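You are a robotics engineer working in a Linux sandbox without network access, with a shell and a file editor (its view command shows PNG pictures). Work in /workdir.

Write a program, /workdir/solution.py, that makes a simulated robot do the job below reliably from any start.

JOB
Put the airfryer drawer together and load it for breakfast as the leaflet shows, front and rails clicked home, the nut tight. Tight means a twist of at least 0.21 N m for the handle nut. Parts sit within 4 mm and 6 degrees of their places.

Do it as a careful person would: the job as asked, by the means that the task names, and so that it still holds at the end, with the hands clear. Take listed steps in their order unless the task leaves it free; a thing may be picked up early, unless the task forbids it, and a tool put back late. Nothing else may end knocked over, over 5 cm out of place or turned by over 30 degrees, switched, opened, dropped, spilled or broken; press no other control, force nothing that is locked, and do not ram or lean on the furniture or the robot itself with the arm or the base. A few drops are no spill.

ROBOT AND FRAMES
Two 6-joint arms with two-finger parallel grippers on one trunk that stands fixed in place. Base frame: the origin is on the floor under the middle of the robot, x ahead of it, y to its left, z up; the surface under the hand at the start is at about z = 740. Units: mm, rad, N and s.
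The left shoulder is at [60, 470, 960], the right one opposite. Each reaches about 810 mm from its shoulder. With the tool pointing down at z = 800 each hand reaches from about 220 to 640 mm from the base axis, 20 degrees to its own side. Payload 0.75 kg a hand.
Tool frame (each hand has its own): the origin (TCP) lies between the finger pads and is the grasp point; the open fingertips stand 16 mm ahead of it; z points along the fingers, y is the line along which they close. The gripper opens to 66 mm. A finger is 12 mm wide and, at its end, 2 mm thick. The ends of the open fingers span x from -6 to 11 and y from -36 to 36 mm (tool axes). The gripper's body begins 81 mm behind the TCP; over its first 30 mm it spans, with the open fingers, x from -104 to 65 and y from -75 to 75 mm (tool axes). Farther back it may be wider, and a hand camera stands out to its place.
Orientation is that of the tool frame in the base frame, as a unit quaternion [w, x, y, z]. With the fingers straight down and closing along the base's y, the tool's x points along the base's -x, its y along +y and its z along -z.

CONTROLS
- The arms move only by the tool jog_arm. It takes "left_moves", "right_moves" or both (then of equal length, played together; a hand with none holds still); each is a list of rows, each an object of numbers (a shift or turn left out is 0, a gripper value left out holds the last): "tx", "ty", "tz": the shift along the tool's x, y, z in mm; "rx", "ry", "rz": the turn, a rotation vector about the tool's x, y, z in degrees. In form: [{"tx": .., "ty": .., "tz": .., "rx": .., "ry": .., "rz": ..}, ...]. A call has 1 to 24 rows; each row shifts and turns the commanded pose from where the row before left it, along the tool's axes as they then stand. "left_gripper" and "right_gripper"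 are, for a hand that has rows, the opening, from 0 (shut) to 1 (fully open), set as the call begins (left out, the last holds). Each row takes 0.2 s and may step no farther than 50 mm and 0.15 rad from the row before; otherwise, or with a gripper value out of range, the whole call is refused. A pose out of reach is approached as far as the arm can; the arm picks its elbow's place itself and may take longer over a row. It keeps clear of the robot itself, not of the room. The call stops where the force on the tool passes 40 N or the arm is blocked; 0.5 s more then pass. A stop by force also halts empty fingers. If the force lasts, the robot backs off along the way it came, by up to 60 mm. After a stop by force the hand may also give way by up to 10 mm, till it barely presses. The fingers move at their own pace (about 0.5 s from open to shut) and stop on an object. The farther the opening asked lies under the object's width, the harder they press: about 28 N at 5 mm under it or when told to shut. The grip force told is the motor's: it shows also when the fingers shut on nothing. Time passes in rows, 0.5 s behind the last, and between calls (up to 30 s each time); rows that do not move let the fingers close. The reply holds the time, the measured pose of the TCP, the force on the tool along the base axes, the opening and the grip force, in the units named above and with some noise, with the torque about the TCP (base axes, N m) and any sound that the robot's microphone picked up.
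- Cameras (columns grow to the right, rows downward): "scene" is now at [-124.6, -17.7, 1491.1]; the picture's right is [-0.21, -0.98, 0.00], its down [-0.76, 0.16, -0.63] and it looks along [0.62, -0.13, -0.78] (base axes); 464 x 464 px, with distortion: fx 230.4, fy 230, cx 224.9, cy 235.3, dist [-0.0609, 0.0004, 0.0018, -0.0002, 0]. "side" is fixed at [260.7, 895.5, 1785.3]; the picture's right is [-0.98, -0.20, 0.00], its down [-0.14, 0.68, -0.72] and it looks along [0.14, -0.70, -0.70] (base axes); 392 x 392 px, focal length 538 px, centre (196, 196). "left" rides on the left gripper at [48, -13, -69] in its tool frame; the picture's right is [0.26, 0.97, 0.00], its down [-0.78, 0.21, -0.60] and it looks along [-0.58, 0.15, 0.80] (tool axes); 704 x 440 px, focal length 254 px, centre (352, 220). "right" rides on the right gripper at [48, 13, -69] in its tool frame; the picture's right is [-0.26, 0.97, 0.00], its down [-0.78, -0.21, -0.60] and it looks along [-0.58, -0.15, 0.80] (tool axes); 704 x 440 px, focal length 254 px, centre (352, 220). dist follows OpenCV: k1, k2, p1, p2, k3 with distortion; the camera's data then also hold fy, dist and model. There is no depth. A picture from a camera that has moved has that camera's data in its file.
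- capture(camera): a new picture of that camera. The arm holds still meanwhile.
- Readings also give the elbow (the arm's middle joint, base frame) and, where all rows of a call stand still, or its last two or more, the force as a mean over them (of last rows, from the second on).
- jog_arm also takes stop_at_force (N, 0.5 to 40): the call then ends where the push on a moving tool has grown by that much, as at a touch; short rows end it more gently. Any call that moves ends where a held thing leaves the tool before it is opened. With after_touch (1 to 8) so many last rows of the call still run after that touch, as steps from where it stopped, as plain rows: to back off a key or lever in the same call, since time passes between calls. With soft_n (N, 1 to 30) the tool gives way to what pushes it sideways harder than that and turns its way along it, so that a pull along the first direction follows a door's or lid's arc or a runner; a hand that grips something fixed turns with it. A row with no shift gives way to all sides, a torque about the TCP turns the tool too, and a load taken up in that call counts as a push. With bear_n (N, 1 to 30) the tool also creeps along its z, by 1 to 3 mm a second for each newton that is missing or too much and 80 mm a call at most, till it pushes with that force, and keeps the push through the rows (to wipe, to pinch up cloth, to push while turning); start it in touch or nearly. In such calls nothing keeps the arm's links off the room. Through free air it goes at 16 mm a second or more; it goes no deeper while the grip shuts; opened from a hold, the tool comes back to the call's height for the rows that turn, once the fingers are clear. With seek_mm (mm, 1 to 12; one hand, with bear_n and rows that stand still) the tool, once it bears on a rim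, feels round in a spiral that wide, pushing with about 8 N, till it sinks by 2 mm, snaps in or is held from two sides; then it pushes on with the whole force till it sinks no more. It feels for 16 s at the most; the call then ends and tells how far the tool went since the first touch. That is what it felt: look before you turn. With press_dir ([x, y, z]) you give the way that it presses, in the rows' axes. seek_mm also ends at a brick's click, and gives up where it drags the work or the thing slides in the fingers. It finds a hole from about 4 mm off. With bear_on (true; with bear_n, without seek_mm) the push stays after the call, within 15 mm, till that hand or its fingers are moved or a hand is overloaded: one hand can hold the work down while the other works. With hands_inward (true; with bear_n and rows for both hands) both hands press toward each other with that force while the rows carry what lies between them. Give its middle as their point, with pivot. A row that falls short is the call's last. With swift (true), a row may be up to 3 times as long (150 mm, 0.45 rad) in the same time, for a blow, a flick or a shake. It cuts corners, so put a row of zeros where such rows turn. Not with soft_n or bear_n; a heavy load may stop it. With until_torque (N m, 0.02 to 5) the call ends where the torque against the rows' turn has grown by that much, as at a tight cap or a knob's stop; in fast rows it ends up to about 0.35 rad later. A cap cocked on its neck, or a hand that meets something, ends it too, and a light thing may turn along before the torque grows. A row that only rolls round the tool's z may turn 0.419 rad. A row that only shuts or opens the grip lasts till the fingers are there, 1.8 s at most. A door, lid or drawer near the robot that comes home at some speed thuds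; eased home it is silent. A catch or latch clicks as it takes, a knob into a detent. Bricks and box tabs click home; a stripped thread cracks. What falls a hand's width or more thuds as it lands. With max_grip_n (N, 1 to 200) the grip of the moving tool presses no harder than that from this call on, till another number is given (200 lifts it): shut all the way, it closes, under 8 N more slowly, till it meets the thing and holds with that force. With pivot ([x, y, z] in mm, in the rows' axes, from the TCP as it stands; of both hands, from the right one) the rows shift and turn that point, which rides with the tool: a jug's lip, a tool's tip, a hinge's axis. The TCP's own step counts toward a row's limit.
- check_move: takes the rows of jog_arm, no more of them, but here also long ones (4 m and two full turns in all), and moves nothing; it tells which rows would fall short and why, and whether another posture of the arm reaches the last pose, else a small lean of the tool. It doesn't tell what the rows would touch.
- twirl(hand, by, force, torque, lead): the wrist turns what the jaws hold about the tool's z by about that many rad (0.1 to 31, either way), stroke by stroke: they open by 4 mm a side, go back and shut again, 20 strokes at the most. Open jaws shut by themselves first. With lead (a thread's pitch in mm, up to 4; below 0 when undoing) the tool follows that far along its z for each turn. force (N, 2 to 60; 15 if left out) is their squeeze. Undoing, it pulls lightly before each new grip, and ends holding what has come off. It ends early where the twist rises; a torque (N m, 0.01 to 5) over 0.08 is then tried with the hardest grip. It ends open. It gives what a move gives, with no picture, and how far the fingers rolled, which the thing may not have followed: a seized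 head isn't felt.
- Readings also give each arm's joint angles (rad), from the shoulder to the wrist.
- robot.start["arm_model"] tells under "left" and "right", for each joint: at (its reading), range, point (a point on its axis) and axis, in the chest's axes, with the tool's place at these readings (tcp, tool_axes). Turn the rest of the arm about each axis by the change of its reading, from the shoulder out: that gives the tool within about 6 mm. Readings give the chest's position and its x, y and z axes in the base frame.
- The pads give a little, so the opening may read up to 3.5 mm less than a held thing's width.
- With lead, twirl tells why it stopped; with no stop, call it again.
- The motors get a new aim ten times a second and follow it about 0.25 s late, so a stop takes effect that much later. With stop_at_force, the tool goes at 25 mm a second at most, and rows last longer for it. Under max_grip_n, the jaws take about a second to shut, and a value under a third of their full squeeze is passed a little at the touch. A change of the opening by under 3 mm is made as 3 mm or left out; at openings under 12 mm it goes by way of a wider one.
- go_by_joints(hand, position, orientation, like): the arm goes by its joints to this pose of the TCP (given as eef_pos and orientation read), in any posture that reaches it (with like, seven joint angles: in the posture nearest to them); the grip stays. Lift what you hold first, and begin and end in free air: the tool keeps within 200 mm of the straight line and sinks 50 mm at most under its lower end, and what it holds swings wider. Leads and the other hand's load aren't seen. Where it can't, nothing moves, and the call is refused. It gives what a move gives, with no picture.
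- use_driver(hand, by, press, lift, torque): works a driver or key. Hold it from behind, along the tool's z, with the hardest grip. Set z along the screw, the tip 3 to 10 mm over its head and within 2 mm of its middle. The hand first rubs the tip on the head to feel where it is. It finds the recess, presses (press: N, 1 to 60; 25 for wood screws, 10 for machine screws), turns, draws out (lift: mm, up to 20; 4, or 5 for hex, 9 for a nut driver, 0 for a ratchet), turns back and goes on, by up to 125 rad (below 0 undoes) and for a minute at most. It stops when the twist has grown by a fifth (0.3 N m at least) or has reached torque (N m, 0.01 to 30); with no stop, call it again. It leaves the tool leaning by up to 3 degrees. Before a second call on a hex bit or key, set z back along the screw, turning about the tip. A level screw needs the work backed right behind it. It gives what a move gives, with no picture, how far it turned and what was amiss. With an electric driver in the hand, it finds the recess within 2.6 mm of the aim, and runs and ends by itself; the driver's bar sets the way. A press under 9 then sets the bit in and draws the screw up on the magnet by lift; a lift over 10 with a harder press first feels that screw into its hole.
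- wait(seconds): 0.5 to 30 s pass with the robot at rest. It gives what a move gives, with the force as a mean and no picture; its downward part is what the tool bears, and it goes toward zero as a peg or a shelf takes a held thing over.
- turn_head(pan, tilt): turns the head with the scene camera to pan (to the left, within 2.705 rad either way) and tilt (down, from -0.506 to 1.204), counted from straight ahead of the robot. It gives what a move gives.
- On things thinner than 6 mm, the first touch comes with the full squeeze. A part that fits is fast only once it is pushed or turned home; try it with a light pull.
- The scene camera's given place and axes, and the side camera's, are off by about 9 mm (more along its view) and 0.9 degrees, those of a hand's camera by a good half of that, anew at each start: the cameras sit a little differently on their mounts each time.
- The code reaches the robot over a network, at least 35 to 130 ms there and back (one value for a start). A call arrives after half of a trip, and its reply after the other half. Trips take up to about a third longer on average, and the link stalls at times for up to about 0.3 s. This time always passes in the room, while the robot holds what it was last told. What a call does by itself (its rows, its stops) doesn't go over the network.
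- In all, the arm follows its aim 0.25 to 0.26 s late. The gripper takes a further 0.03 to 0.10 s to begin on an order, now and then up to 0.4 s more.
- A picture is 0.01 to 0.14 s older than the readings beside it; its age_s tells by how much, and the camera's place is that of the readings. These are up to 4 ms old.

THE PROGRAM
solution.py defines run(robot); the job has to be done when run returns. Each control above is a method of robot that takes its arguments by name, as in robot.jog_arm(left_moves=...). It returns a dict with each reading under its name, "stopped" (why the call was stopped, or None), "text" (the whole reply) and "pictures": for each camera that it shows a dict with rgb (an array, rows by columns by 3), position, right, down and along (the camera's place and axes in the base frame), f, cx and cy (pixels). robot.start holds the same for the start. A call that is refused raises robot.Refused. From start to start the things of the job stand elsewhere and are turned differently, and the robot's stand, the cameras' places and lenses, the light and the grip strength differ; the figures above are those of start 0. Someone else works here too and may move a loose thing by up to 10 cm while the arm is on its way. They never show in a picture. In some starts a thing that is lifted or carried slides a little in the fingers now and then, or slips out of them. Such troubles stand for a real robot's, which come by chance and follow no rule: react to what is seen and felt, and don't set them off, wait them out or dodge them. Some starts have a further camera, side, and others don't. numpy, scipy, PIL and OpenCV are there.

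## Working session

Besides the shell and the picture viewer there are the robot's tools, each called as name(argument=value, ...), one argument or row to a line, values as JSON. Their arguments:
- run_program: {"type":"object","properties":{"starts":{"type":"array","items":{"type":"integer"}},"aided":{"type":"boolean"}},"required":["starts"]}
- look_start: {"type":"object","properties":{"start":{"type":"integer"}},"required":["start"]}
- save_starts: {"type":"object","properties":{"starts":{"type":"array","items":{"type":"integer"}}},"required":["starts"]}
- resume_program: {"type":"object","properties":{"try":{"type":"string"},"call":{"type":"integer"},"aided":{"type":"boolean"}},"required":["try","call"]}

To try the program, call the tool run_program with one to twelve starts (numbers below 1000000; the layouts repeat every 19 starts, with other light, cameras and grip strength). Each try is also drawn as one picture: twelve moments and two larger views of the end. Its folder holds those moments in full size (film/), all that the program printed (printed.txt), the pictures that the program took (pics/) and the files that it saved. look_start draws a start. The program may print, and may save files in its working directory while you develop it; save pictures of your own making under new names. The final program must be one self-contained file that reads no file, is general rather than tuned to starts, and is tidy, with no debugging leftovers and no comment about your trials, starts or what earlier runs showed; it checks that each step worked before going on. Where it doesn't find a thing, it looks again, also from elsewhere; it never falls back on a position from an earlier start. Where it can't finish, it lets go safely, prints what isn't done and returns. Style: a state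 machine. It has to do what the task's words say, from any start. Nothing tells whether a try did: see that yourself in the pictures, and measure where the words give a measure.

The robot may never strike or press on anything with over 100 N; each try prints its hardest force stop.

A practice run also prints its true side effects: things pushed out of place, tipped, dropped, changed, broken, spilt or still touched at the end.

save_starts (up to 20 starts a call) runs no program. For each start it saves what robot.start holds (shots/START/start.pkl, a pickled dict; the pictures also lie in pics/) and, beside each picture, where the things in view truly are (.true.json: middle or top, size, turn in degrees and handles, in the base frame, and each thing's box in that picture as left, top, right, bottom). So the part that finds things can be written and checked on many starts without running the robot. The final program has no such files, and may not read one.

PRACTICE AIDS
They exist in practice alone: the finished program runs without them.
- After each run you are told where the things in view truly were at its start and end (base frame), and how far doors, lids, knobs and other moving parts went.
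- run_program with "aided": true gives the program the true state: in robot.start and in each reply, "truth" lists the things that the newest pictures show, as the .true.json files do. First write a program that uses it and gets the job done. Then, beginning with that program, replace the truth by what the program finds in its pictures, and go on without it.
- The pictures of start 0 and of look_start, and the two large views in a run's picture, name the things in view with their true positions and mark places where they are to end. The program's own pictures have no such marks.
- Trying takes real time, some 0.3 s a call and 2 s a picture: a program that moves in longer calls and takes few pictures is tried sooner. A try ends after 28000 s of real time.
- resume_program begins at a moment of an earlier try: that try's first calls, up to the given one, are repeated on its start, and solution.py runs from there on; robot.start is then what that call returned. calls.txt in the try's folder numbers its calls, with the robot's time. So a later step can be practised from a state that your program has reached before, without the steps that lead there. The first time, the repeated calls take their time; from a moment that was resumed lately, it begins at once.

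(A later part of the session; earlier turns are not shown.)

run_program(
  starts=[300,301,302,303,304,305,306,307,308,309,310,311],
)

```text
start 300: the program ran to its end; ended at 2070 s after 1233 calls; force stops 0; side effects: none; picture: runs/047_start300/film.png
truly, at the start (base frame, mm): fryer pan middle [572.0, -29.0, 789.0], turned 77.0 degrees; drawer handle middle [305.0, -166.0, 749.0], turned 97.0 degrees; crisper plate middle [590.0, 236.0, 773.0], turned -151.0 degrees; teal egg mould middle [341.0, 111.0, 768.0], turned -32.0 degrees; orange egg mould middle [357.0, 200.0, 768.0], turned 21.0 degrees; orange egg mould middle [397.0, 288.0, 768.0], turned -88.0 degrees; teal egg mould middle [444.0, 409.0, 768.0], turned 59.0 degrees; sausage spit middle [495.0, -319.0, 763.0], turned -88.0 degrees; sausage spit middle [496.0, -359.0, 763.0], turned -88.0 degrees; sausage spit middle [498.0, -399.0, 763.0], turned -88.0 degrees; sausage spit middle [499.0, -439.0, 763.0], turned -88.0 degrees; drawer front middle [556.0, -217.0, 790.0], turned -88.0 degrees; handle nut middle [369.0, -216.0, 755.0], turned -102.0 degrees; notched rail middle [416.0, -17.0, 761.0], turned -88.0 degrees; notched rail middle [364.0, -18.0, 761.0], turned -88.0 degrees; white kitchen board middle [491.0, -35.0, 755.0], turned -88.0 degrees
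truly, at the end (base frame, mm): fryer pan middle [416.0, 8.0, 789.0], turned 166.0 degrees; drawer handle middle [265.0, 44.0, 812.0], turned 167.0 degrees; crisper plate middle [428.0, 4.0, 777.0], turned 166.0 degrees; teal egg mould middle [393.0, 50.0, 772.0], turned -18.0 degrees; orange egg mould middle [481.0, 28.0, 772.0], turned -9.0 degrees; orange egg mould middle [376.0, -20.0, 772.0], turned -24.0 degrees; teal egg mould middle [463.0, -42.0, 772.0], turned 139.0 degrees; sausage spit middle [371.0, 24.0, 832.0], turned 166.0 degrees; sausage spit middle [449.0, 6.0, 832.0], turned 166.0 degrees; sausage spit middle [410.0, 16.0, 832.0], turned 166.0 degrees; sausage spit middle [488.0, -3.0, 832.0], turned 166.0 degrees; drawer front middle [310.0, 34.0, 800.0], turned 166.0 degrees; handle nut middle [299.0, 37.0, 829.0], turned 160.0 degrees; notched rail middle [409.0, -71.0, 827.0], turned 166.0 degrees; notched rail middle [447.0, 81.0, 827.0], turned -14.0 degrees
[734] check: the plate does not sit in its place
[1156] check: the spit does not sit in its place
[1232] The drawer is put together and loaded.
calls 1233 clock 2070 real 1585 cpu 204 troubles 2

start 301: the program ran to its end; ended at 1110 s after 438 calls; force stops 0; side effects: none; picture: runs/047_start301/film.png
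truly, at the start (base frame, mm): fryer pan middle [623.0, 130.0, 789.0], turned -88.0 degrees; drawer handle middle [344.0, -271.0, 757.0], turned -70.0 degrees; crisper plate middle [557.0, 341.0, 773.0], turned -89.0 degrees; teal egg mould middle [369.0, 229.0, 768.0], turned 3.0 degrees; orange egg mould middle [305.0, 411.0, 765.0], turned 9.0 degrees; orange egg mould middle [400.0, 403.0, 768.0], turned -89.0 degrees; teal egg mould middle [515.0, 483.0, 768.0], turned -18.0 degrees; sausage spit middle [494.0, -205.0, 763.0], turned -89.0 degrees; sausage spit middle [495.0, -245.0, 763.0], turned -89.0 degrees; sausage spit middle [495.0, -285.0, 763.0], turned -89.0 degrees; sausage spit middle [496.0, -325.0, 763.0], turned -89.0 degrees; drawer front middle [545.0, -58.0, 772.0], turned 14.0 degrees; handle nut middle [363.0, -83.0, 755.0], turned -89.0 degrees; notched rail middle [411.0, 43.0, 753.0], turned -102.0 degrees; notched rail middle [365.0, 97.0, 761.0], turned -89.0 degrees; white kitchen board middle [492.0, 80.0, 755.0], turned -89.0 degrees
truly, at the end (base frame, mm): fryer pan middle [412.0, -8.0, 789.0], turned 171.0 degrees; drawer handle middle [354.0, -313.0, 757.0], turned -70.0 degrees; crisper plate middle [544.0, 319.0, 773.0], turned -178.0 degrees; teal egg mould middle [374.0, 187.0, 768.0], turned 4.0 degrees; orange egg mould middle [306.0, 391.0, 764.0], turned -36.0 degrees; orange egg mould middle [403.0, 362.0, 768.0], turned -88.0 degrees; teal egg mould middle [517.0, 442.0, 768.0], turned -18.0 degrees; sausage spit middle [503.0, -246.0, 763.0], turned -88.0 degrees; sausage spit middle [504.0, -285.0, 763.0], turned -88.0 degrees; sausage spit middle [505.0, -325.0, 763.0], turned -88.0 degrees; sausage spit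 middle [506.0, -365.0, 763.0], turned -88.0 degrees; drawer front middle [592.0, -151.0, 772.0], turned 143.0 degrees; handle nut middle [485.0, -222.0, 755.0], turned -134.0 degrees; notched rail middle [401.0, 421.0, 761.0], turned 176.0 degrees; notched rail middle [383.0, 260.0, 761.0], turned -47.0 degrees; white kitchen board middle [498.0, 40.0, 755.0], turned -88.0 degrees
[111] fetch: the rail is no longer before the fingers
[437] decide: there is no way to put the front in
[437] decide: there is no way to put the front in
[437] decide: there is no way to put the front in
[437] decide: there is no way to put the front in
[437] decide: there is no way to put the front in
[437] decide: there is no way to put the front in
[437] decide: there is no way to put the front in
[437] decide: there is no way to put the front in
calls 438 clock 1080 real 854 cpu 222 troubles 9

start 302: the program ran to its end; ended at 1963 s after 1149 calls; force stops 0; side effects: none; picture: runs/047_start302/film.png
truly, at the start (base frame, mm): fryer pan middle [596.0, -104.0, 789.0], turned 0.0 degrees; drawer handle middle [309.0, -408.0, 754.0], turned 77.0 degrees; crisper plate middle [625.0, 154.0, 769.0], turned -97.0 degrees; teal egg mould middle [431.0, 60.0, 768.0], turned 56.0 degrees; orange egg mould middle [343.0, 130.0, 768.0], turned -17.0 degrees; orange egg mould middle [405.0, 205.0, 768.0], turned -90.0 degrees; teal egg mould middle [449.0, 297.0, 768.0], turned 129.0 degrees; sausage spit middle [486.0, -405.0, 763.0], turned -90.0 degrees; sausage spit middle [486.0, -445.0, 763.0], turned -90.0 degrees; sausage spit middle [486.0, -485.0, 763.0], turned -90.0 degrees; sausage spit middle [486.0, -525.0, 763.0], turned -90.0 degrees; drawer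 front middle [550.0, -304.0, 790.0], turned -90.0 degrees; handle nut middle [358.0, -280.0, 755.0], turned -90.0 degrees; notched rail middle [415.0, -100.0, 761.0], turned -90.0 degrees; notched rail middle [363.0, -100.0, 761.0], turned -90.0 degrees; white kitchen board middle [490.0, -120.0, 755.0], turned -90.0 degrees
truly, at the end (base frame, mm): fryer pan middle [424.0, -29.0, 789.0], turned -82.0 degrees; drawer handle middle [445.0, -184.0, 812.0], turned -85.0 degrees; crisper plate middle [425.0, -18.0, 777.0], turned -82.0 degrees; teal egg mould middle [454.0, 31.0, 772.0], turned 91.0 degrees; orange egg mould middle [383.0, 22.0, 772.0], turned -80.0 degrees; orange egg mould middle [466.0, -58.0, 772.0], turned 157.0 degrees; teal egg mould middle [395.0, -67.0, 772.0], turned 107.0 degrees; sausage spit middle [422.0, -37.0, 832.0], turned -82.0 degrees; sausage spit middle [416.0, 2.0, 832.0], turned -82.0 degrees; sausage spit middle [410.0, 42.0, 832.0], turned -82.0 degrees; sausage spit middle [427.0, -77.0, 832.0], turned -82.0 degrees; drawer front middle [439.0, -137.0, 800.0], turned -82.0 degrees; handle nut middle [441.0, -149.0, 829.0], turned -139.0 degrees; notched rail middle [501.0, -7.0, 827.0], turned -82.0 degrees; notched rail middle [345.0, -28.0, 827.0], turned -82.0 degrees
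[152] insert: the front does not come into line with its seat
[763] check: the orange mould does not sit in its place
[938] check: the rail does not sit in its place
[1148] The drawer is put together and loaded.
calls 1149 clock 1962 real 1577 cpu 211 troubles 3

start 303: the program ran to its end; ended at 1833 s after 1079 calls; force stops 0; side effects: none; picture: runs/047_start303/film.png
truly, at the start (base frame, mm): fryer pan middle [530.0, 47.0, 789.0], turned -175.0 degrees; drawer handle middle [379.0, -145.0, 757.0], turned 75.0 degrees; crisper plate middle [532.0, 285.0, 773.0], turned 74.0 degrees; teal egg mould middle [322.0, 217.0, 768.0], turned -106.0 degrees; orange egg mould middle [278.0, 443.0, 768.0], turned -2.0 degrees; orange egg mould middle [429.0, 483.0, 765.0], turned -144.0 degrees; teal egg mould middle [349.0, 426.0, 768.0], turned -89.0 degrees; sausage spit middle [440.0, -263.0, 763.0], turned -89.0 degrees; sausage spit middle [441.0, -303.0, 763.0], turned -89.0 degrees; sausage spit middle [441.0, -343.0, 763.0], turned -89.0 degrees; sausage spit middle [442.0, -383.0, 763.0], turned -89.0 degrees; drawer front middle [503.0, -161.0, 790.0], turned -89.0 degrees; handle nut middle [310.0, -140.0, 755.0], turned -89.0 degrees; notched rail middle [365.0, 41.0, 761.0], turned -89.0 degrees; notched rail middle [313.0, 40.0, 761.0], turned -89.0 degrees; white kitchen board middle [440.0, 22.0, 755.0], turned -89.0 degrees
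truly, at the end (base frame, mm): fryer pan middle [391.0, 26.0, 789.0], turned 170.0 degrees; drawer handle middle [236.0, 52.0, 812.0], turned 171.0 degrees; crisper plate middle [404.0, 24.0, 777.0], turned -10.0 degrees; teal egg mould middle [442.0, -20.0, 772.0], turned -175.0 degrees; orange egg mould middle [455.0, 51.0, 772.0], turned -133.0 degrees; orange egg mould middle [353.0, -4.0, 772.0], turned -151.0 degrees; teal egg mould middle [366.0, 67.0, 772.0], turned -132.0 degrees; sausage spit middle [463.0, 19.0, 832.0], turned 170.0 degrees; sausage spit middle [344.0, 39.0, 832.0], turned 170.0 degrees; sausage spit middle [383.0, 32.0, 832.0], turned 170.0 degrees; sausage spit middle [423.0, 26.0, 832.0], turned 170.0 degrees; drawer front middle [283.0, 45.0, 800.0], turned 170.0 degrees; handle nut middle [271.0, 47.0, 829.0], turned -153.0 degrees; notched rail middle [416.0, 101.0, 827.0], turned -10.0 degrees; notched rail middle [388.0, -54.0, 827.0], turned 170.0 degrees
[1078] The drawer is put together and loaded.
calls 1079 clock 1833 real 1425 cpu 176 troubles 0

start 304: the program ran to its end; ended at 2111 s after 1225 calls; force stops 0; side effects: none; picture: runs/047_start304/film.png
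truly, at the start (base frame, mm): fryer pan middle [495.0, -111.0, 789.0], turned -90.0 degrees; drawer handle middle [365.0, -280.0, 757.0], turned -90.0 degrees; crisper plate middle [535.0, 117.0, 773.0], turned -19.0 degrees; teal egg mould middle [280.0, 211.0, 768.0], turned -127.0 degrees; orange egg mould middle [352.0, 76.0, 768.0], turned -170.0 degrees; orange egg mould middle [360.0, 167.0, 768.0], turned 88.0 degrees; teal egg mould middle [411.0, 311.0, 768.0], turned 70.0 degrees; sausage spit middle [436.0, -405.0, 763.0], turned -90.0 degrees; sausage spit middle [436.0, -445.0, 763.0], turned -90.0 degrees; sausage spit middle [436.0, -485.0, 763.0], turned -90.0 degrees; sausage spit middle [436.0, -525.0, 763.0], turned -90.0 degrees; drawer front middle [500.0, -304.0, 790.0], turned -90.0 degrees; handle nut middle [308.0, -280.0, 755.0], turned -90.0 degrees; notched rail middle [365.0, -100.0, 761.0], turned -90.0 degrees; notched rail middle [322.0, -116.0, 753.0], turned 82.0 degrees; white kitchen board middle [440.0, -120.0, 755.0], turned -90.0 degrees
truly, at the end (base frame, mm): fryer pan middle [368.0, -5.0, 789.0], turned 154.0 degrees; drawer handle middle [227.0, 63.0, 812.0], turned 152.0 degrees; crisper plate middle [380.0, -10.0, 777.0], turned -26.0 degrees; teal egg mould middle [404.0, -62.0, 772.0], turned -48.0 degrees; orange egg mould middle [324.0, -22.0, 772.0], turned -126.0 degrees; orange egg mould middle [436.0, 3.0, 772.0], turned 48.0 degrees; teal egg mould middle [355.0, 42.0, 772.0], turned 44.0 degrees; sausage spit middle [363.0, 4.0, 832.0], turned 154.0 degrees; sausage spit middle [435.0, -30.0, 832.0], turned 154.0 degrees; sausage spit middle [399.0, -14.0, 832.0], turned 154.0 degrees; sausage spit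 middle [325.0, 19.0, 832.0], turned 154.0 degrees; drawer front middle [269.0, 43.0, 800.0], turned 154.0 degrees; handle nut middle [258.0, 48.0, 829.0], turned 9.0 degrees; notched rail middle [344.0, -81.0, 827.0], turned 154.0 degrees; notched rail middle [412.0, 61.0, 827.0], turned 154.0 degrees; orange t-shirt middle [634.0, 554.0, 775.0], its own corners (two of the hem, then the upper outer ends) [[694.0, 578.0, 741.0], [643.0, 531.0, 741.0], [528.0, 565.0, 741.0], [610.0, 593.0, 741.0]], the middle of its top edge [618.0, 575.0, 817.0], 17% lying open
[964] check: the rail does not sit in its place
[1224] The drawer is put together and loaded.
calls 1225 clock 2110 real 1657 cpu 225 troubles 1

start 305: the program ran to its end; ended at 1818 s after 1058 calls; force stops 0; side effects: none; picture: runs/047_start305/film.png
truly, at the start (base frame, mm): fryer pan middle [545.0, -61.0, 789.0], turned -90.0 degrees; drawer handle middle [415.0, -230.0, 757.0], turned -90.0 degrees; crisper plate middle [559.0, 236.0, 773.0], turned 88.0 degrees; teal egg mould middle [330.0, 223.0, 768.0], turned 18.0 degrees; orange egg mould middle [330.0, 355.0, 768.0], turned 148.0 degrees; orange egg mould middle [406.0, 274.0, 768.0], turned -96.0 degrees; teal egg mould middle [504.0, 490.0, 760.0], turned 124.0 degrees; sausage spit middle [486.0, -355.0, 763.0], turned -90.0 degrees; sausage spit middle [486.0, -395.0, 763.0], turned -90.0 degrees; sausage spit middle [486.0, -435.0, 763.0], turned -90.0 degrees; sausage spit middle [486.0, -475.0, 763.0], turned -90.0 degrees; drawer front middle [550.0, -254.0, 790.0], turned -90.0 degrees; handle nut middle [371.0, -212.0, 755.0], turned -100.0 degrees; notched rail middle [415.0, -50.0, 761.0], turned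 -90.0 degrees; notched rail middle [363.0, -50.0, 761.0], turned -90.0 degrees; white kitchen board middle [490.0, -70.0, 755.0], turned -90.0 degrees
truly, at the end (base frame, mm): fryer pan middle [425.0, 10.0, 789.0], turned -179.0 degrees; drawer handle middle [269.0, 8.0, 812.0], turned 178.0 degrees; crisper plate middle [438.0, 9.0, 777.0], turned 1.0 degrees; teal egg mould middle [484.0, -26.0, 772.0], turned 137.0 degrees; orange egg mould middle [394.0, -28.0, 772.0], turned -152.0 degrees; orange egg mould middle [483.0, 46.0, 772.0], turned -173.0 degrees; teal egg mould middle [392.0, 44.0, 772.0], turned 37.0 degrees; sausage spit middle [497.0, 18.0, 832.0], turned -179.0 degrees; sausage spit middle [457.0, 17.0, 832.0], turned -179.0 degrees; sausage spit middle [417.0, 16.0, 832.0], turned -179.0 degrees; sausage spit middle [377.0, 15.0, 832.0], turned -179.0 degrees; drawer front middle [316.0, 8.0, 800.0], turned -179.0 degrees; handle nut middle [304.0, 8.0, 829.0], turned 179.0 degrees; notched rail middle [435.0, 89.0, 827.0], turned 1.0 degrees; notched rail middle [438.0, -68.0, 827.0], turned -179.0 degrees
[705] fit_in: the pan is not where it was
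[1057] The drawer is put together and loaded.
calls 1058 clock 1818 real 1493 cpu 207 troubles 1

start 306: the program ran to its end; ended at 1969 s after 1122 calls; force stops 0; side effects: none; picture: runs/047_start306/film.png
truly, at the start (base frame, mm): fryer pan middle [588.0, -123.0, 789.0], turned 131.0 degrees; drawer handle middle [416.0, -290.0, 757.0], turned -88.0 degrees; crisper plate middle [599.0, 175.0, 769.0], turned 176.0 degrees; teal egg mould middle [322.0, 49.0, 768.0], turned -21.0 degrees; orange egg mould middle [321.0, 221.0, 768.0], turned -70.0 degrees; orange egg mould middle [475.0, 300.0, 768.0], turned -176.0 degrees; teal egg mould middle [479.0, 380.0, 760.0], turned 146.0 degrees; sausage spit middle [491.0, -413.0, 763.0], turned -88.0 degrees; sausage spit middle [493.0, -453.0, 763.0], turned -88.0 degrees; sausage spit middle [494.0, -493.0, 763.0], turned -88.0 degrees; sausage spit middle [495.0, -533.0, 763.0], turned -88.0 degrees; drawer front middle [552.0, -310.0, 790.0], turned -88.0 degrees; handle nut middle [343.0, -303.0, 755.0], turned 43.0 degrees; notched rail middle [411.0, -110.0, 761.0], turned -88.0 degrees; notched rail middle [359.0, -112.0, 761.0], turned -88.0 degrees; white kitchen board middle [486.0, -128.0, 755.0], turned -88.0 degrees
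truly, at the end (base frame, mm): fryer pan middle [408.0, 1.0, 789.0], turned 159.0 degrees; drawer handle middle [263.0, 59.0, 812.0], turned 155.0 degrees; crisper plate middle [419.0, -4.0, 777.0], turned 159.0 degrees; teal egg mould middle [448.0, -54.0, 772.0], turned 65.0 degrees; orange egg mould middle [364.0, -21.0, 772.0], turned -18.0 degrees; orange egg mould middle [474.0, 13.0, 772.0], turned 136.0 degrees; teal egg mould middle [390.0, 46.0, 772.0], turned 93.0 degrees; sausage spit middle [476.0, -21.0, 832.0], turned 158.0 degrees; sausage spit middle [402.0, 9.0, 832.0], turned 158.0 degrees; sausage spit middle [439.0, -6.0, 832.0], turned 158.0 degrees; sausage spit middle [365.0, 23.0, 832.0], turned 158.0 degrees; drawer front middle [306.0, 41.0, 800.0], turned 159.0 degrees; handle nut middle [295.0, 45.0, 829.0], turned -105.0 degrees; notched rail middle [447.0, 69.0, 827.0], turned 159.0 degrees; notched rail middle [390.0, -77.0, 827.0], turned 159.0 degrees
[1121] The drawer is put together and loaded.
calls 1122 clock 1969 real 1518 cpu 208 troubles 0

start 307: the program ran to its end; ended at 1976 s after 1151 calls; force stops 0; side effects: none; picture: runs/047_start307/film.png
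truly, at the start (base frame, mm): fryer pan middle [623.0, -133.0, 789.0], turned 96.0 degrees; drawer handle middle [315.0, -375.0, 755.0], turned 106.0 degrees; crisper plate middle [589.0, 145.0, 773.0], turned 146.0 degrees; teal egg mould middle [360.0, 281.0, 768.0], turned 158.0 degrees; orange egg mould middle [327.0, 155.0, 768.0], turned 35.0 degrees; orange egg mould middle [409.0, 185.0, 768.0], turned 164.0 degrees; teal egg mould middle [482.0, 335.0, 768.0], turned -140.0 degrees; sausage spit middle [486.0, -398.0, 763.0], turned -90.0 degrees; sausage spit middle [486.0, -438.0, 763.0], turned -90.0 degrees; sausage spit middle [486.0, -478.0, 763.0], turned -90.0 degrees; sausage spit middle [486.0, -518.0, 763.0], turned -90.0 degrees; drawer front middle [550.0, -297.0, 790.0], turned -90.0 degrees; handle nut middle [357.0, -273.0, 755.0], turned -90.0 degrees; notched rail middle [414.0, -93.0, 761.0], turned -90.0 degrees; notched rail middle [355.0, -78.0, 753.0], turned -100.0 degrees; white kitchen board middle [489.0, -113.0, 755.0], turned -90.0 degrees
truly, at the end (base frame, mm): fryer pan middle [432.0, -52.0, 789.0], turned -65.0 degrees; drawer handle middle [496.0, -195.0, 812.0], turned -69.0 degrees; crisper plate middle [428.0, -39.0, 777.0], turned 115.0 degrees; teal egg mould middle [442.0, 17.0, 772.0], turned 90.0 degrees; orange egg mould middle [479.0, -65.0, 772.0], turned -58.0 degrees; orange egg mould middle [376.0, -13.0, 772.0], turned 115.0 degrees; teal egg mould middle [414.0, -95.0, 772.0], turned -110.0 degrees; sausage spit middle [398.0, 12.0, 832.0], turned -65.0 degrees; sausage spit middle [415.0, -24.0, 832.0], turned -65.0 degrees; sausage spit middle [448.0, -97.0, 832.0], turned -65.0 degrees; sausage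 spit middle [431.0, -61.0, 832.0], turned -65.0 degrees; drawer front middle [478.0, -151.0, 800.0], turned -65.0 degrees; handle nut middle [483.0, -162.0, 829.0], turned -42.0 degrees; notched rail middle [499.0, -9.0, 827.0], turned 115.0 degrees; notched rail middle [356.0, -74.0, 827.0], turned 115.0 degrees
[1150] The drawer is put together and loaded.
calls 1151 clock 1976 real 1564 cpu 195 troubles 0

start 308: the program ran to its end; ended at 2077 s after 1198 calls; force stops 0; side effects: none; picture: runs/047_start308/film.png
truly, at the start (base frame, mm): fryer pan middle [495.0, -111.0, 789.0], turned -90.0 degrees; drawer handle middle [365.0, -280.0, 757.0], turned -90.0 degrees; crisper plate middle [545.0, 127.0, 773.0], turned -69.0 degrees; teal egg mould middle [277.0, 242.0, 768.0], turned 124.0 degrees; orange egg mould middle [298.0, 123.0, 768.0], turned -108.0 degrees; orange egg mould middle [355.0, 205.0, 768.0], turned -90.0 degrees; teal egg mould middle [472.0, 381.0, 760.0], turned -95.0 degrees; sausage spit middle [436.0, -405.0, 763.0], turned -90.0 degrees; sausage spit middle [436.0, -445.0, 763.0], turned -90.0 degrees; sausage spit middle [436.0, -485.0, 763.0], turned -90.0 degrees; sausage spit middle [436.0, -525.0, 763.0], turned -90.0 degrees; drawer front middle [500.0, -304.0, 790.0], turned -90.0 degrees; handle nut middle [308.0, -280.0, 755.0], turned -90.0 degrees; notched rail middle [365.0, -100.0, 761.0], turned -90.0 degrees; notched rail middle [313.0, -100.0, 761.0], turned -90.0 degrees; white kitchen board middle [440.0, -120.0, 755.0], turned -90.0 degrees
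truly, at the end (base frame, mm): fryer pan middle [390.0, -8.0, 789.0], turned 175.0 degrees; drawer handle middle [235.0, 5.0, 812.0], turned 172.0 degrees; crisper plate middle [405.0, -8.0, 777.0], turned 176.0 degrees; teal egg mould middle [447.0, -47.0, 772.0], turned -151.0 degrees; orange egg mould middle [452.0, 24.0, 772.0], turned -141.0 degrees; orange egg mould middle [357.0, -41.0, 772.0], turned -2.0 degrees; teal egg mould middle [362.0, 31.0, 772.0], turned -135.0 degrees; sausage spit middle [463.0, -8.0, 832.0], turned 175.0 degrees; sausage spit middle [423.0, -5.0, 832.0], turned 175.0 degrees; sausage spit middle [343.0, -1.0, 832.0], turned 175.0 degrees; sausage spit middle [383.0, -3.0, 832.0], turned 175.0 degrees; drawer front middle [281.0, 0.0, 800.0], turned 175.0 degrees; handle nut middle [269.0, 1.0, 829.0], turned -176.0 degrees; notched rail middle [408.0, 69.0, 827.0], turned -5.0 degrees; notched rail middle [396.0, -88.0, 827.0], turned 175.0 degrees; orange t-shirt middle [634.0, 554.0, 775.0], its own corners (two of the hem, then the upper outer ends) [[694.0, 578.0, 741.0], [643.0, 531.0, 741.0], [528.0, 565.0, 741.0], [610.0, 593.0, 741.0]], the middle of its top edge [618.0, 575.0, 817.0], 17% lying open
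[1159] check: the spit does not sit in its place
[1197] The drawer is put together and loaded.
calls 1198 clock 2077 real 1578 cpu 209 troubles 1

start 309: the program ran to its end; ended at 2223 s after 1251 calls; force stops 0; side effects: none; picture: runs/047_start309/film.png
truly, at the start (base frame, mm): fryer pan middle [538.0, -15.0, 789.0], turned 178.0 degrees; drawer handle middle [437.0, -258.0, 757.0], turned -4.0 degrees; crisper plate middle [570.0, 361.0, 769.0], turned -29.0 degrees; teal egg mould middle [466.0, 156.0, 768.0], turned -66.0 degrees; orange egg mould middle [325.0, 323.0, 768.0], turned 121.0 degrees; orange egg mould middle [401.0, 306.0, 768.0], turned -91.0 degrees; teal egg mould middle [402.0, 386.0, 768.0], turned -91.0 degrees; sausage spit middle [476.0, -304.0, 763.0], turned -91.0 degrees; sausage spit middle [475.0, -344.0, 763.0], turned -91.0 degrees; sausage spit middle [475.0, -384.0, 763.0], turned -91.0 degrees; sausage spit middle [474.0, -424.0, 763.0], turned -91.0 degrees; drawer front middle [541.0, -204.0, 790.0], turned -91.0 degrees; handle nut middle [330.0, -175.0, 755.0], turned 89.0 degrees; notched rail middle [408.0, 1.0, 761.0], turned -91.0 degrees; notched rail middle [343.0, 5.0, 753.0], turned -90.0 degrees; white kitchen board middle [482.0, -20.0, 755.0], turned -91.0 degrees
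truly, at the end (base frame, mm): fryer pan middle [433.0, 19.0, 789.0], turned 178.0 degrees; drawer handle middle [277.0, 28.0, 812.0], turned 174.0 degrees; crisper plate middle [446.0, 18.0, 777.0], turned 178.0 degrees; teal egg mould middle [490.0, -19.0, 772.0], turned -39.0 degrees; orange egg mould middle [493.0, 52.0, 772.0], turned 28.0 degrees; orange egg mould middle [400.0, -16.0, 772.0], turned -29.0 degrees; teal egg mould middle [403.0, 56.0, 772.0], turned -138.0 degrees; sausage spit middle [466.0, 22.0, 832.0], turned 178.0 degrees; sausage spit middle [426.0, 25.0, 832.0], turned 178.0 degrees; sausage spit middle [506.0, 21.0, 832.0], turned 178.0 degrees; sausage spit middle [386.0, 27.0, 832.0], turned 178.0 degrees; drawer front middle [324.0, 23.0, 800.0], turned 177.0 degrees; handle nut middle [312.0, 24.0, 829.0], turned -27.0 degrees; notched rail middle [448.0, 97.0, 827.0], turned -2.0 degrees; notched rail middle [441.0, -60.0, 827.0], turned 178.0 degrees
[989] push_home: the rail did not click home
[1250] The drawer is put together and loaded.
calls 1251 clock 2223 real 1781 cpu 280 troubles 1

start 310: the program ran to its end; ended at 2038 s after 1166 calls; force stops 1, the hardest at 40 N; side effects: none; picture: runs/047_start310/film.png
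truly, at the start (base frame, mm): fryer pan middle [558.0, -153.0, 789.0], turned -86.0 degrees; drawer handle middle [404.0, -287.0, 757.0], turned -89.0 degrees; crisper plate middle [584.0, 121.0, 773.0], turned 152.0 degrees; teal egg mould middle [393.0, 85.0, 768.0], turned -9.0 degrees; orange egg mould middle [326.0, 31.0, 768.0], turned -97.0 degrees; orange egg mould middle [459.0, 333.0, 766.0], turned -20.0 degrees; teal egg mould middle [520.0, 368.0, 760.0], turned -153.0 degrees; sausage spit middle [477.0, -410.0, 763.0], turned -89.0 degrees; sausage spit middle [478.0, -450.0, 763.0], turned -89.0 degrees; sausage spit middle [478.0, -490.0, 763.0], turned -89.0 degrees; sausage spit middle [479.0, -530.0, 763.0], turned -89.0 degrees; drawer front middle [539.0, -309.0, 790.0], turned -89.0 degrees; handle nut middle [355.0, -296.0, 755.0], turned 78.0 degrees; notched rail middle [401.0, -107.0, 761.0], turned -89.0 degrees; notched rail middle [349.0, -108.0, 761.0], turned -89.0 degrees; white kitchen board middle [476.0, -126.0, 755.0], turned -89.0 degrees
truly, at the end (base frame, mm): fryer pan middle [433.0, -73.0, 789.0], turned -71.0 degrees; drawer handle middle [483.0, -221.0, 812.0], turned -74.0 degrees; crisper plate middle [431.0, -63.0, 777.0], turned 110.0 degrees; teal egg mould middle [450.0, -8.0, 772.0], turned 36.0 degrees; orange egg mould middle [480.0, -93.0, 772.0], turned -127.0 degrees; orange egg mould middle [382.0, -32.0, 772.0], turned 174.0 degrees; teal egg mould middle [412.0, -117.0, 772.0], turned -134.0 degrees; sausage spit middle [446.0, -120.0, 832.0], turned -71.0 degrees; sausage spit middle [407.0, -6.0, 832.0], turned -71.0 degrees; sausage spit middle [432.0, -81.0, 832.0], turned -71.0 degrees; sausage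 spit middle [419.0, -44.0, 832.0], turned -71.0 degrees; drawer front middle [469.0, -176.0, 800.0], turned -71.0 degrees; handle nut middle [473.0, -188.0, 829.0], turned 93.0 degrees; notched rail middle [355.0, -88.0, 827.0], turned -71.0 degrees; notched rail middle [503.0, -36.0, 827.0], turned -71.0 degrees
[128] fetch: the handle is no longer before the fingers
[1116] fit_in: the right hand was stopped on its way: stopped in row 9 (right hand): the held thi
[1117] recover: the spit has left the fingers
[1165] The drawer is put together and loaded.
calls 1166 clock 2038 real 1618 cpu 212 troubles 3

start 311: the program ran to its end; ended at 1355 s after 720 calls; force stops 0; side effects: none; picture: runs/047_start311/film.png
truly, at the start (base frame, mm): fryer pan middle [590.0, -210.0, 789.0], turned -163.0 degrees; drawer handle middle [415.0, -330.0, 757.0], turned -90.0 degrees; crisper plate middle [623.0, 112.0, 769.0], turned -105.0 degrees; teal egg mould middle [386.0, 294.0, 765.0], turned -38.0 degrees; orange egg mould middle [315.0, 60.0, 766.0], turned 121.0 degrees; orange egg mould middle [485.0, 295.0, 765.0], turned -70.0 degrees; teal egg mould middle [407.0, 151.0, 768.0], turned -33.0 degrees; sausage spit middle [486.0, -454.0, 763.0], turned -90.0 degrees; sausage spit middle [486.0, -494.0, 763.0], turned -90.0 degrees; sausage spit middle [486.0, -534.0, 763.0], turned -90.0 degrees; sausage spit middle [486.0, -574.0, 763.0], turned -90.0 degrees; drawer front middle [550.0, -354.0, 790.0], turned -90.0 degrees; handle nut middle [358.0, -330.0, 755.0], turned -90.0 degrees; notched rail middle [403.0, -139.0, 753.0], turned 87.0 degrees; notched rail middle [363.0, -150.0, 761.0], turned -90.0 degrees; white kitchen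 board middle [490.0, -170.0, 755.0], turned -90.0 degrees
truly, at the end (base frame, mm): fryer pan middle [444.0, -31.0, 789.0], turned -50.0 degrees; drawer handle middle [544.0, -151.0, 812.0], turned -54.0 degrees; crisper plate middle [624.0, 112.0, 769.0], turned -106.0 degrees; teal egg mould middle [386.0, 296.0, 765.0], turned -37.0 degrees; orange egg mould middle [313.0, 60.0, 765.0], turned 122.0 degrees; orange egg mould middle [485.0, 296.0, 764.0], turned -70.0 degrees; teal egg mould middle [407.0, 151.0, 768.0], turned -33.0 degrees; sausage spit middle [486.0, -454.0, 763.0], turned -90.0 degrees; sausage spit middle [486.0, -494.0, 763.0], turned -90.0 degrees; sausage spit middle [486.0, -534.0, 763.0], turned -90.0 degrees; sausage spit middle [486.0, -574.0, 763.0], turned -90.0 degrees; drawer front middle [515.0, -114.0, 800.0], turned -50.0 degrees; handle nut middle [522.0, -123.0, 829.0], turned -56.0 degrees; notched rail middle [521.0, 184.0, 761.0], turned -128.0 degrees; notched rail middle [396.0, 219.0, 761.0], turned 17.0 degrees; white kitchen board middle [490.0, -170.0, 755.0], turned -90.0 degrees
[639] decide: there is no way to put the plate in
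[719] decide: there is no way to put the plate in
[719] decide: there is no way to put the plate in
[719] decide: there is no way to put the plate in
[719] decide: there is no way to put the plate in
[719] decide: there is no way to put the plate in
[719] decide: there is no way to put the plate in
[719] decide: there is no way to put the plate in
[719] decide: there is no way to put the plate in
calls 720 clock 1334 real 1024 cpu 131 troubles 9
```

```bash
cd /workdir/dev; cat tr.sh; sh tr.sh 047_start301 0 440 150 | grep -v "look\|sink" | head -90
```

```text
# tr.sh tag from to
awk -v a=$2 -v b=$3 '{n=substr($1,2,length($1)-2)+0; if (n>=a && n<=b) print}' $(ls -d /workdir/runs/*$1 | tail -1)/trace.txt | sed -e 's/  */ /g' -e 's/\[ /[/g' -e 's/; the commanded pose.*//' -e 's/, real.*//' | cut -c1-${4:-210}
[0] == get_ready (0 s
[13] == survey (23 s
[33] == find_ledge (87 s
[33] == arrange (87 s
[33] == arrange (87 s
[33] == fetch plate cost 1.1 left tilt 0 at [0. 0. 39.] to [545.3 361.4] (87 s
[46] closed 9.6 [0.9 0. 0.2] rot[0. 0.2 0. ]
[48] == set_down plate (123 s
[57] == arrange (141 s
[57] == fetch nut cost 0.3 right tilt 0 at [0. 0. 10.] to [478.4 -130.1] (141 s
[71] closed 27.5 [-0. 0. 0.2] rot[0. 0. 0.]
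[73] == set_down nut (175 s
[81] == arrange (186 s
[81] == fetch rail cost 1.7 left tilt 0 at [0. 0. 11.] to [383.4 304. ] (186 s
[94] closed 9.9 [0.4 0. -0.8] rot[0. -0.1 0. ]
[96] == set_down rail (217 s
[104] == arrange (230 s
[104] == fetch rail cost 5.9 right tilt -10 at [40. 2.5 13. ] > 10 to [395.7 476.1] (230 s
[111] !! fetch: the rail is no longer before the fingers
[111] == recover (248 s
[112] == search rail (252 s
[118] == arrange (267 s
[118] == fetch rail cost 5.9 right tilt -20 at [-40. -2.5 13. ] > 0 to [403.9 464.1] (267 s
[134] closed 25.1 [-0. 0. -0.6] rot[0. 0.1 -0. ]
[136] == hand_over rail (302 s
[152] closed 9.9 [-0.3 -0. 0.8] rot[-0. -0.1 0. ]
[156] == set_down rail (341 s
[165] == arrange (357 s
[165] == drag (357 s
[176] closed 2.9 [0.1 0. 0.6] rot[0. 0. -0.]
[182] == search pan (400 s
[185] == arrange (406 s
[185] == drag (406 s
[196] closed 2.9 [-0.1 0. -0.9] rot[0. 0. 0.]
[201] == search pan (450 s
[206] == search front (467 s
[208] == search pan (471 s
[210] == search front (475 s
[216] == search front (492 s
[216] == survey (492 s
[235] == find_ledge (548 s
[235] == search spit (548 s
[237] == arrange (552 s
[237] == drag (552 s
[250] closed 2.9 [0.7 0. -0.9] rot[0. 0.3 -0. ]
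[253] == search pan (595 s
[256] == arrange (600 s
[256] == drag (600 s
[267] closed 2.9 [0.2 -0. -0.2] rot[-0. 0. -0.]
[270] == search pan (628 s
[273] == search pan (633 s
[278] == search pan (650 s
[278] == survey (650 s
[302] == search pan (728 s
[302] == survey (728 s
[325] == search pan (802 s
[325] == survey (802 s
[347] == search pan (874 s
[347] == survey (874 s
[368] == find_ledge (942 s
[368] == arrange (942 s
[368] == drag (942 s
[382] closed 2.9 [0.4 -0. -0.1] rot[-0. 0.1 -0. ]
[385] == search pan (981 s
[389] == arrange (990 s
[389] == drag (990 s
[398] closed 2.9 [-0.1 0. -0.3] rot[0. -0.2 0. ]
[401] == search pan (1015 s
[404] == arrange (1020 s
[404] == drag (1020 s
[415] closed 2.9 [-1.4 0. 0.7] rot[0. -0.2 -0. ]
[418] == search pan (1046 s
[421] == arrange (1051 s
[421] == drag (1051 s
[431] closed 2.9 [-0.2 0. 0.7] rot[0. 0. -0.]
[434] == search pan (1076 s
[437] == arrange (1080 s
[437] !! decide: there is no way to put the front in
[437] == recover (1080 s
[437] == arrange (1080 s
[437] !! decide: there is no way to put the front in
[437] == recover (1080 s
[437] == arrange (1080 s
[437] !! decide: there is no way to put the front in
[437] == recover (1080 s
[437] == arrange (1080 s
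[437] !! decide: there is no way to put the front in
[437] == recover (1080 s
[437] == arrange (1080 s
[437] !! decide: there is no way to put the front in
```

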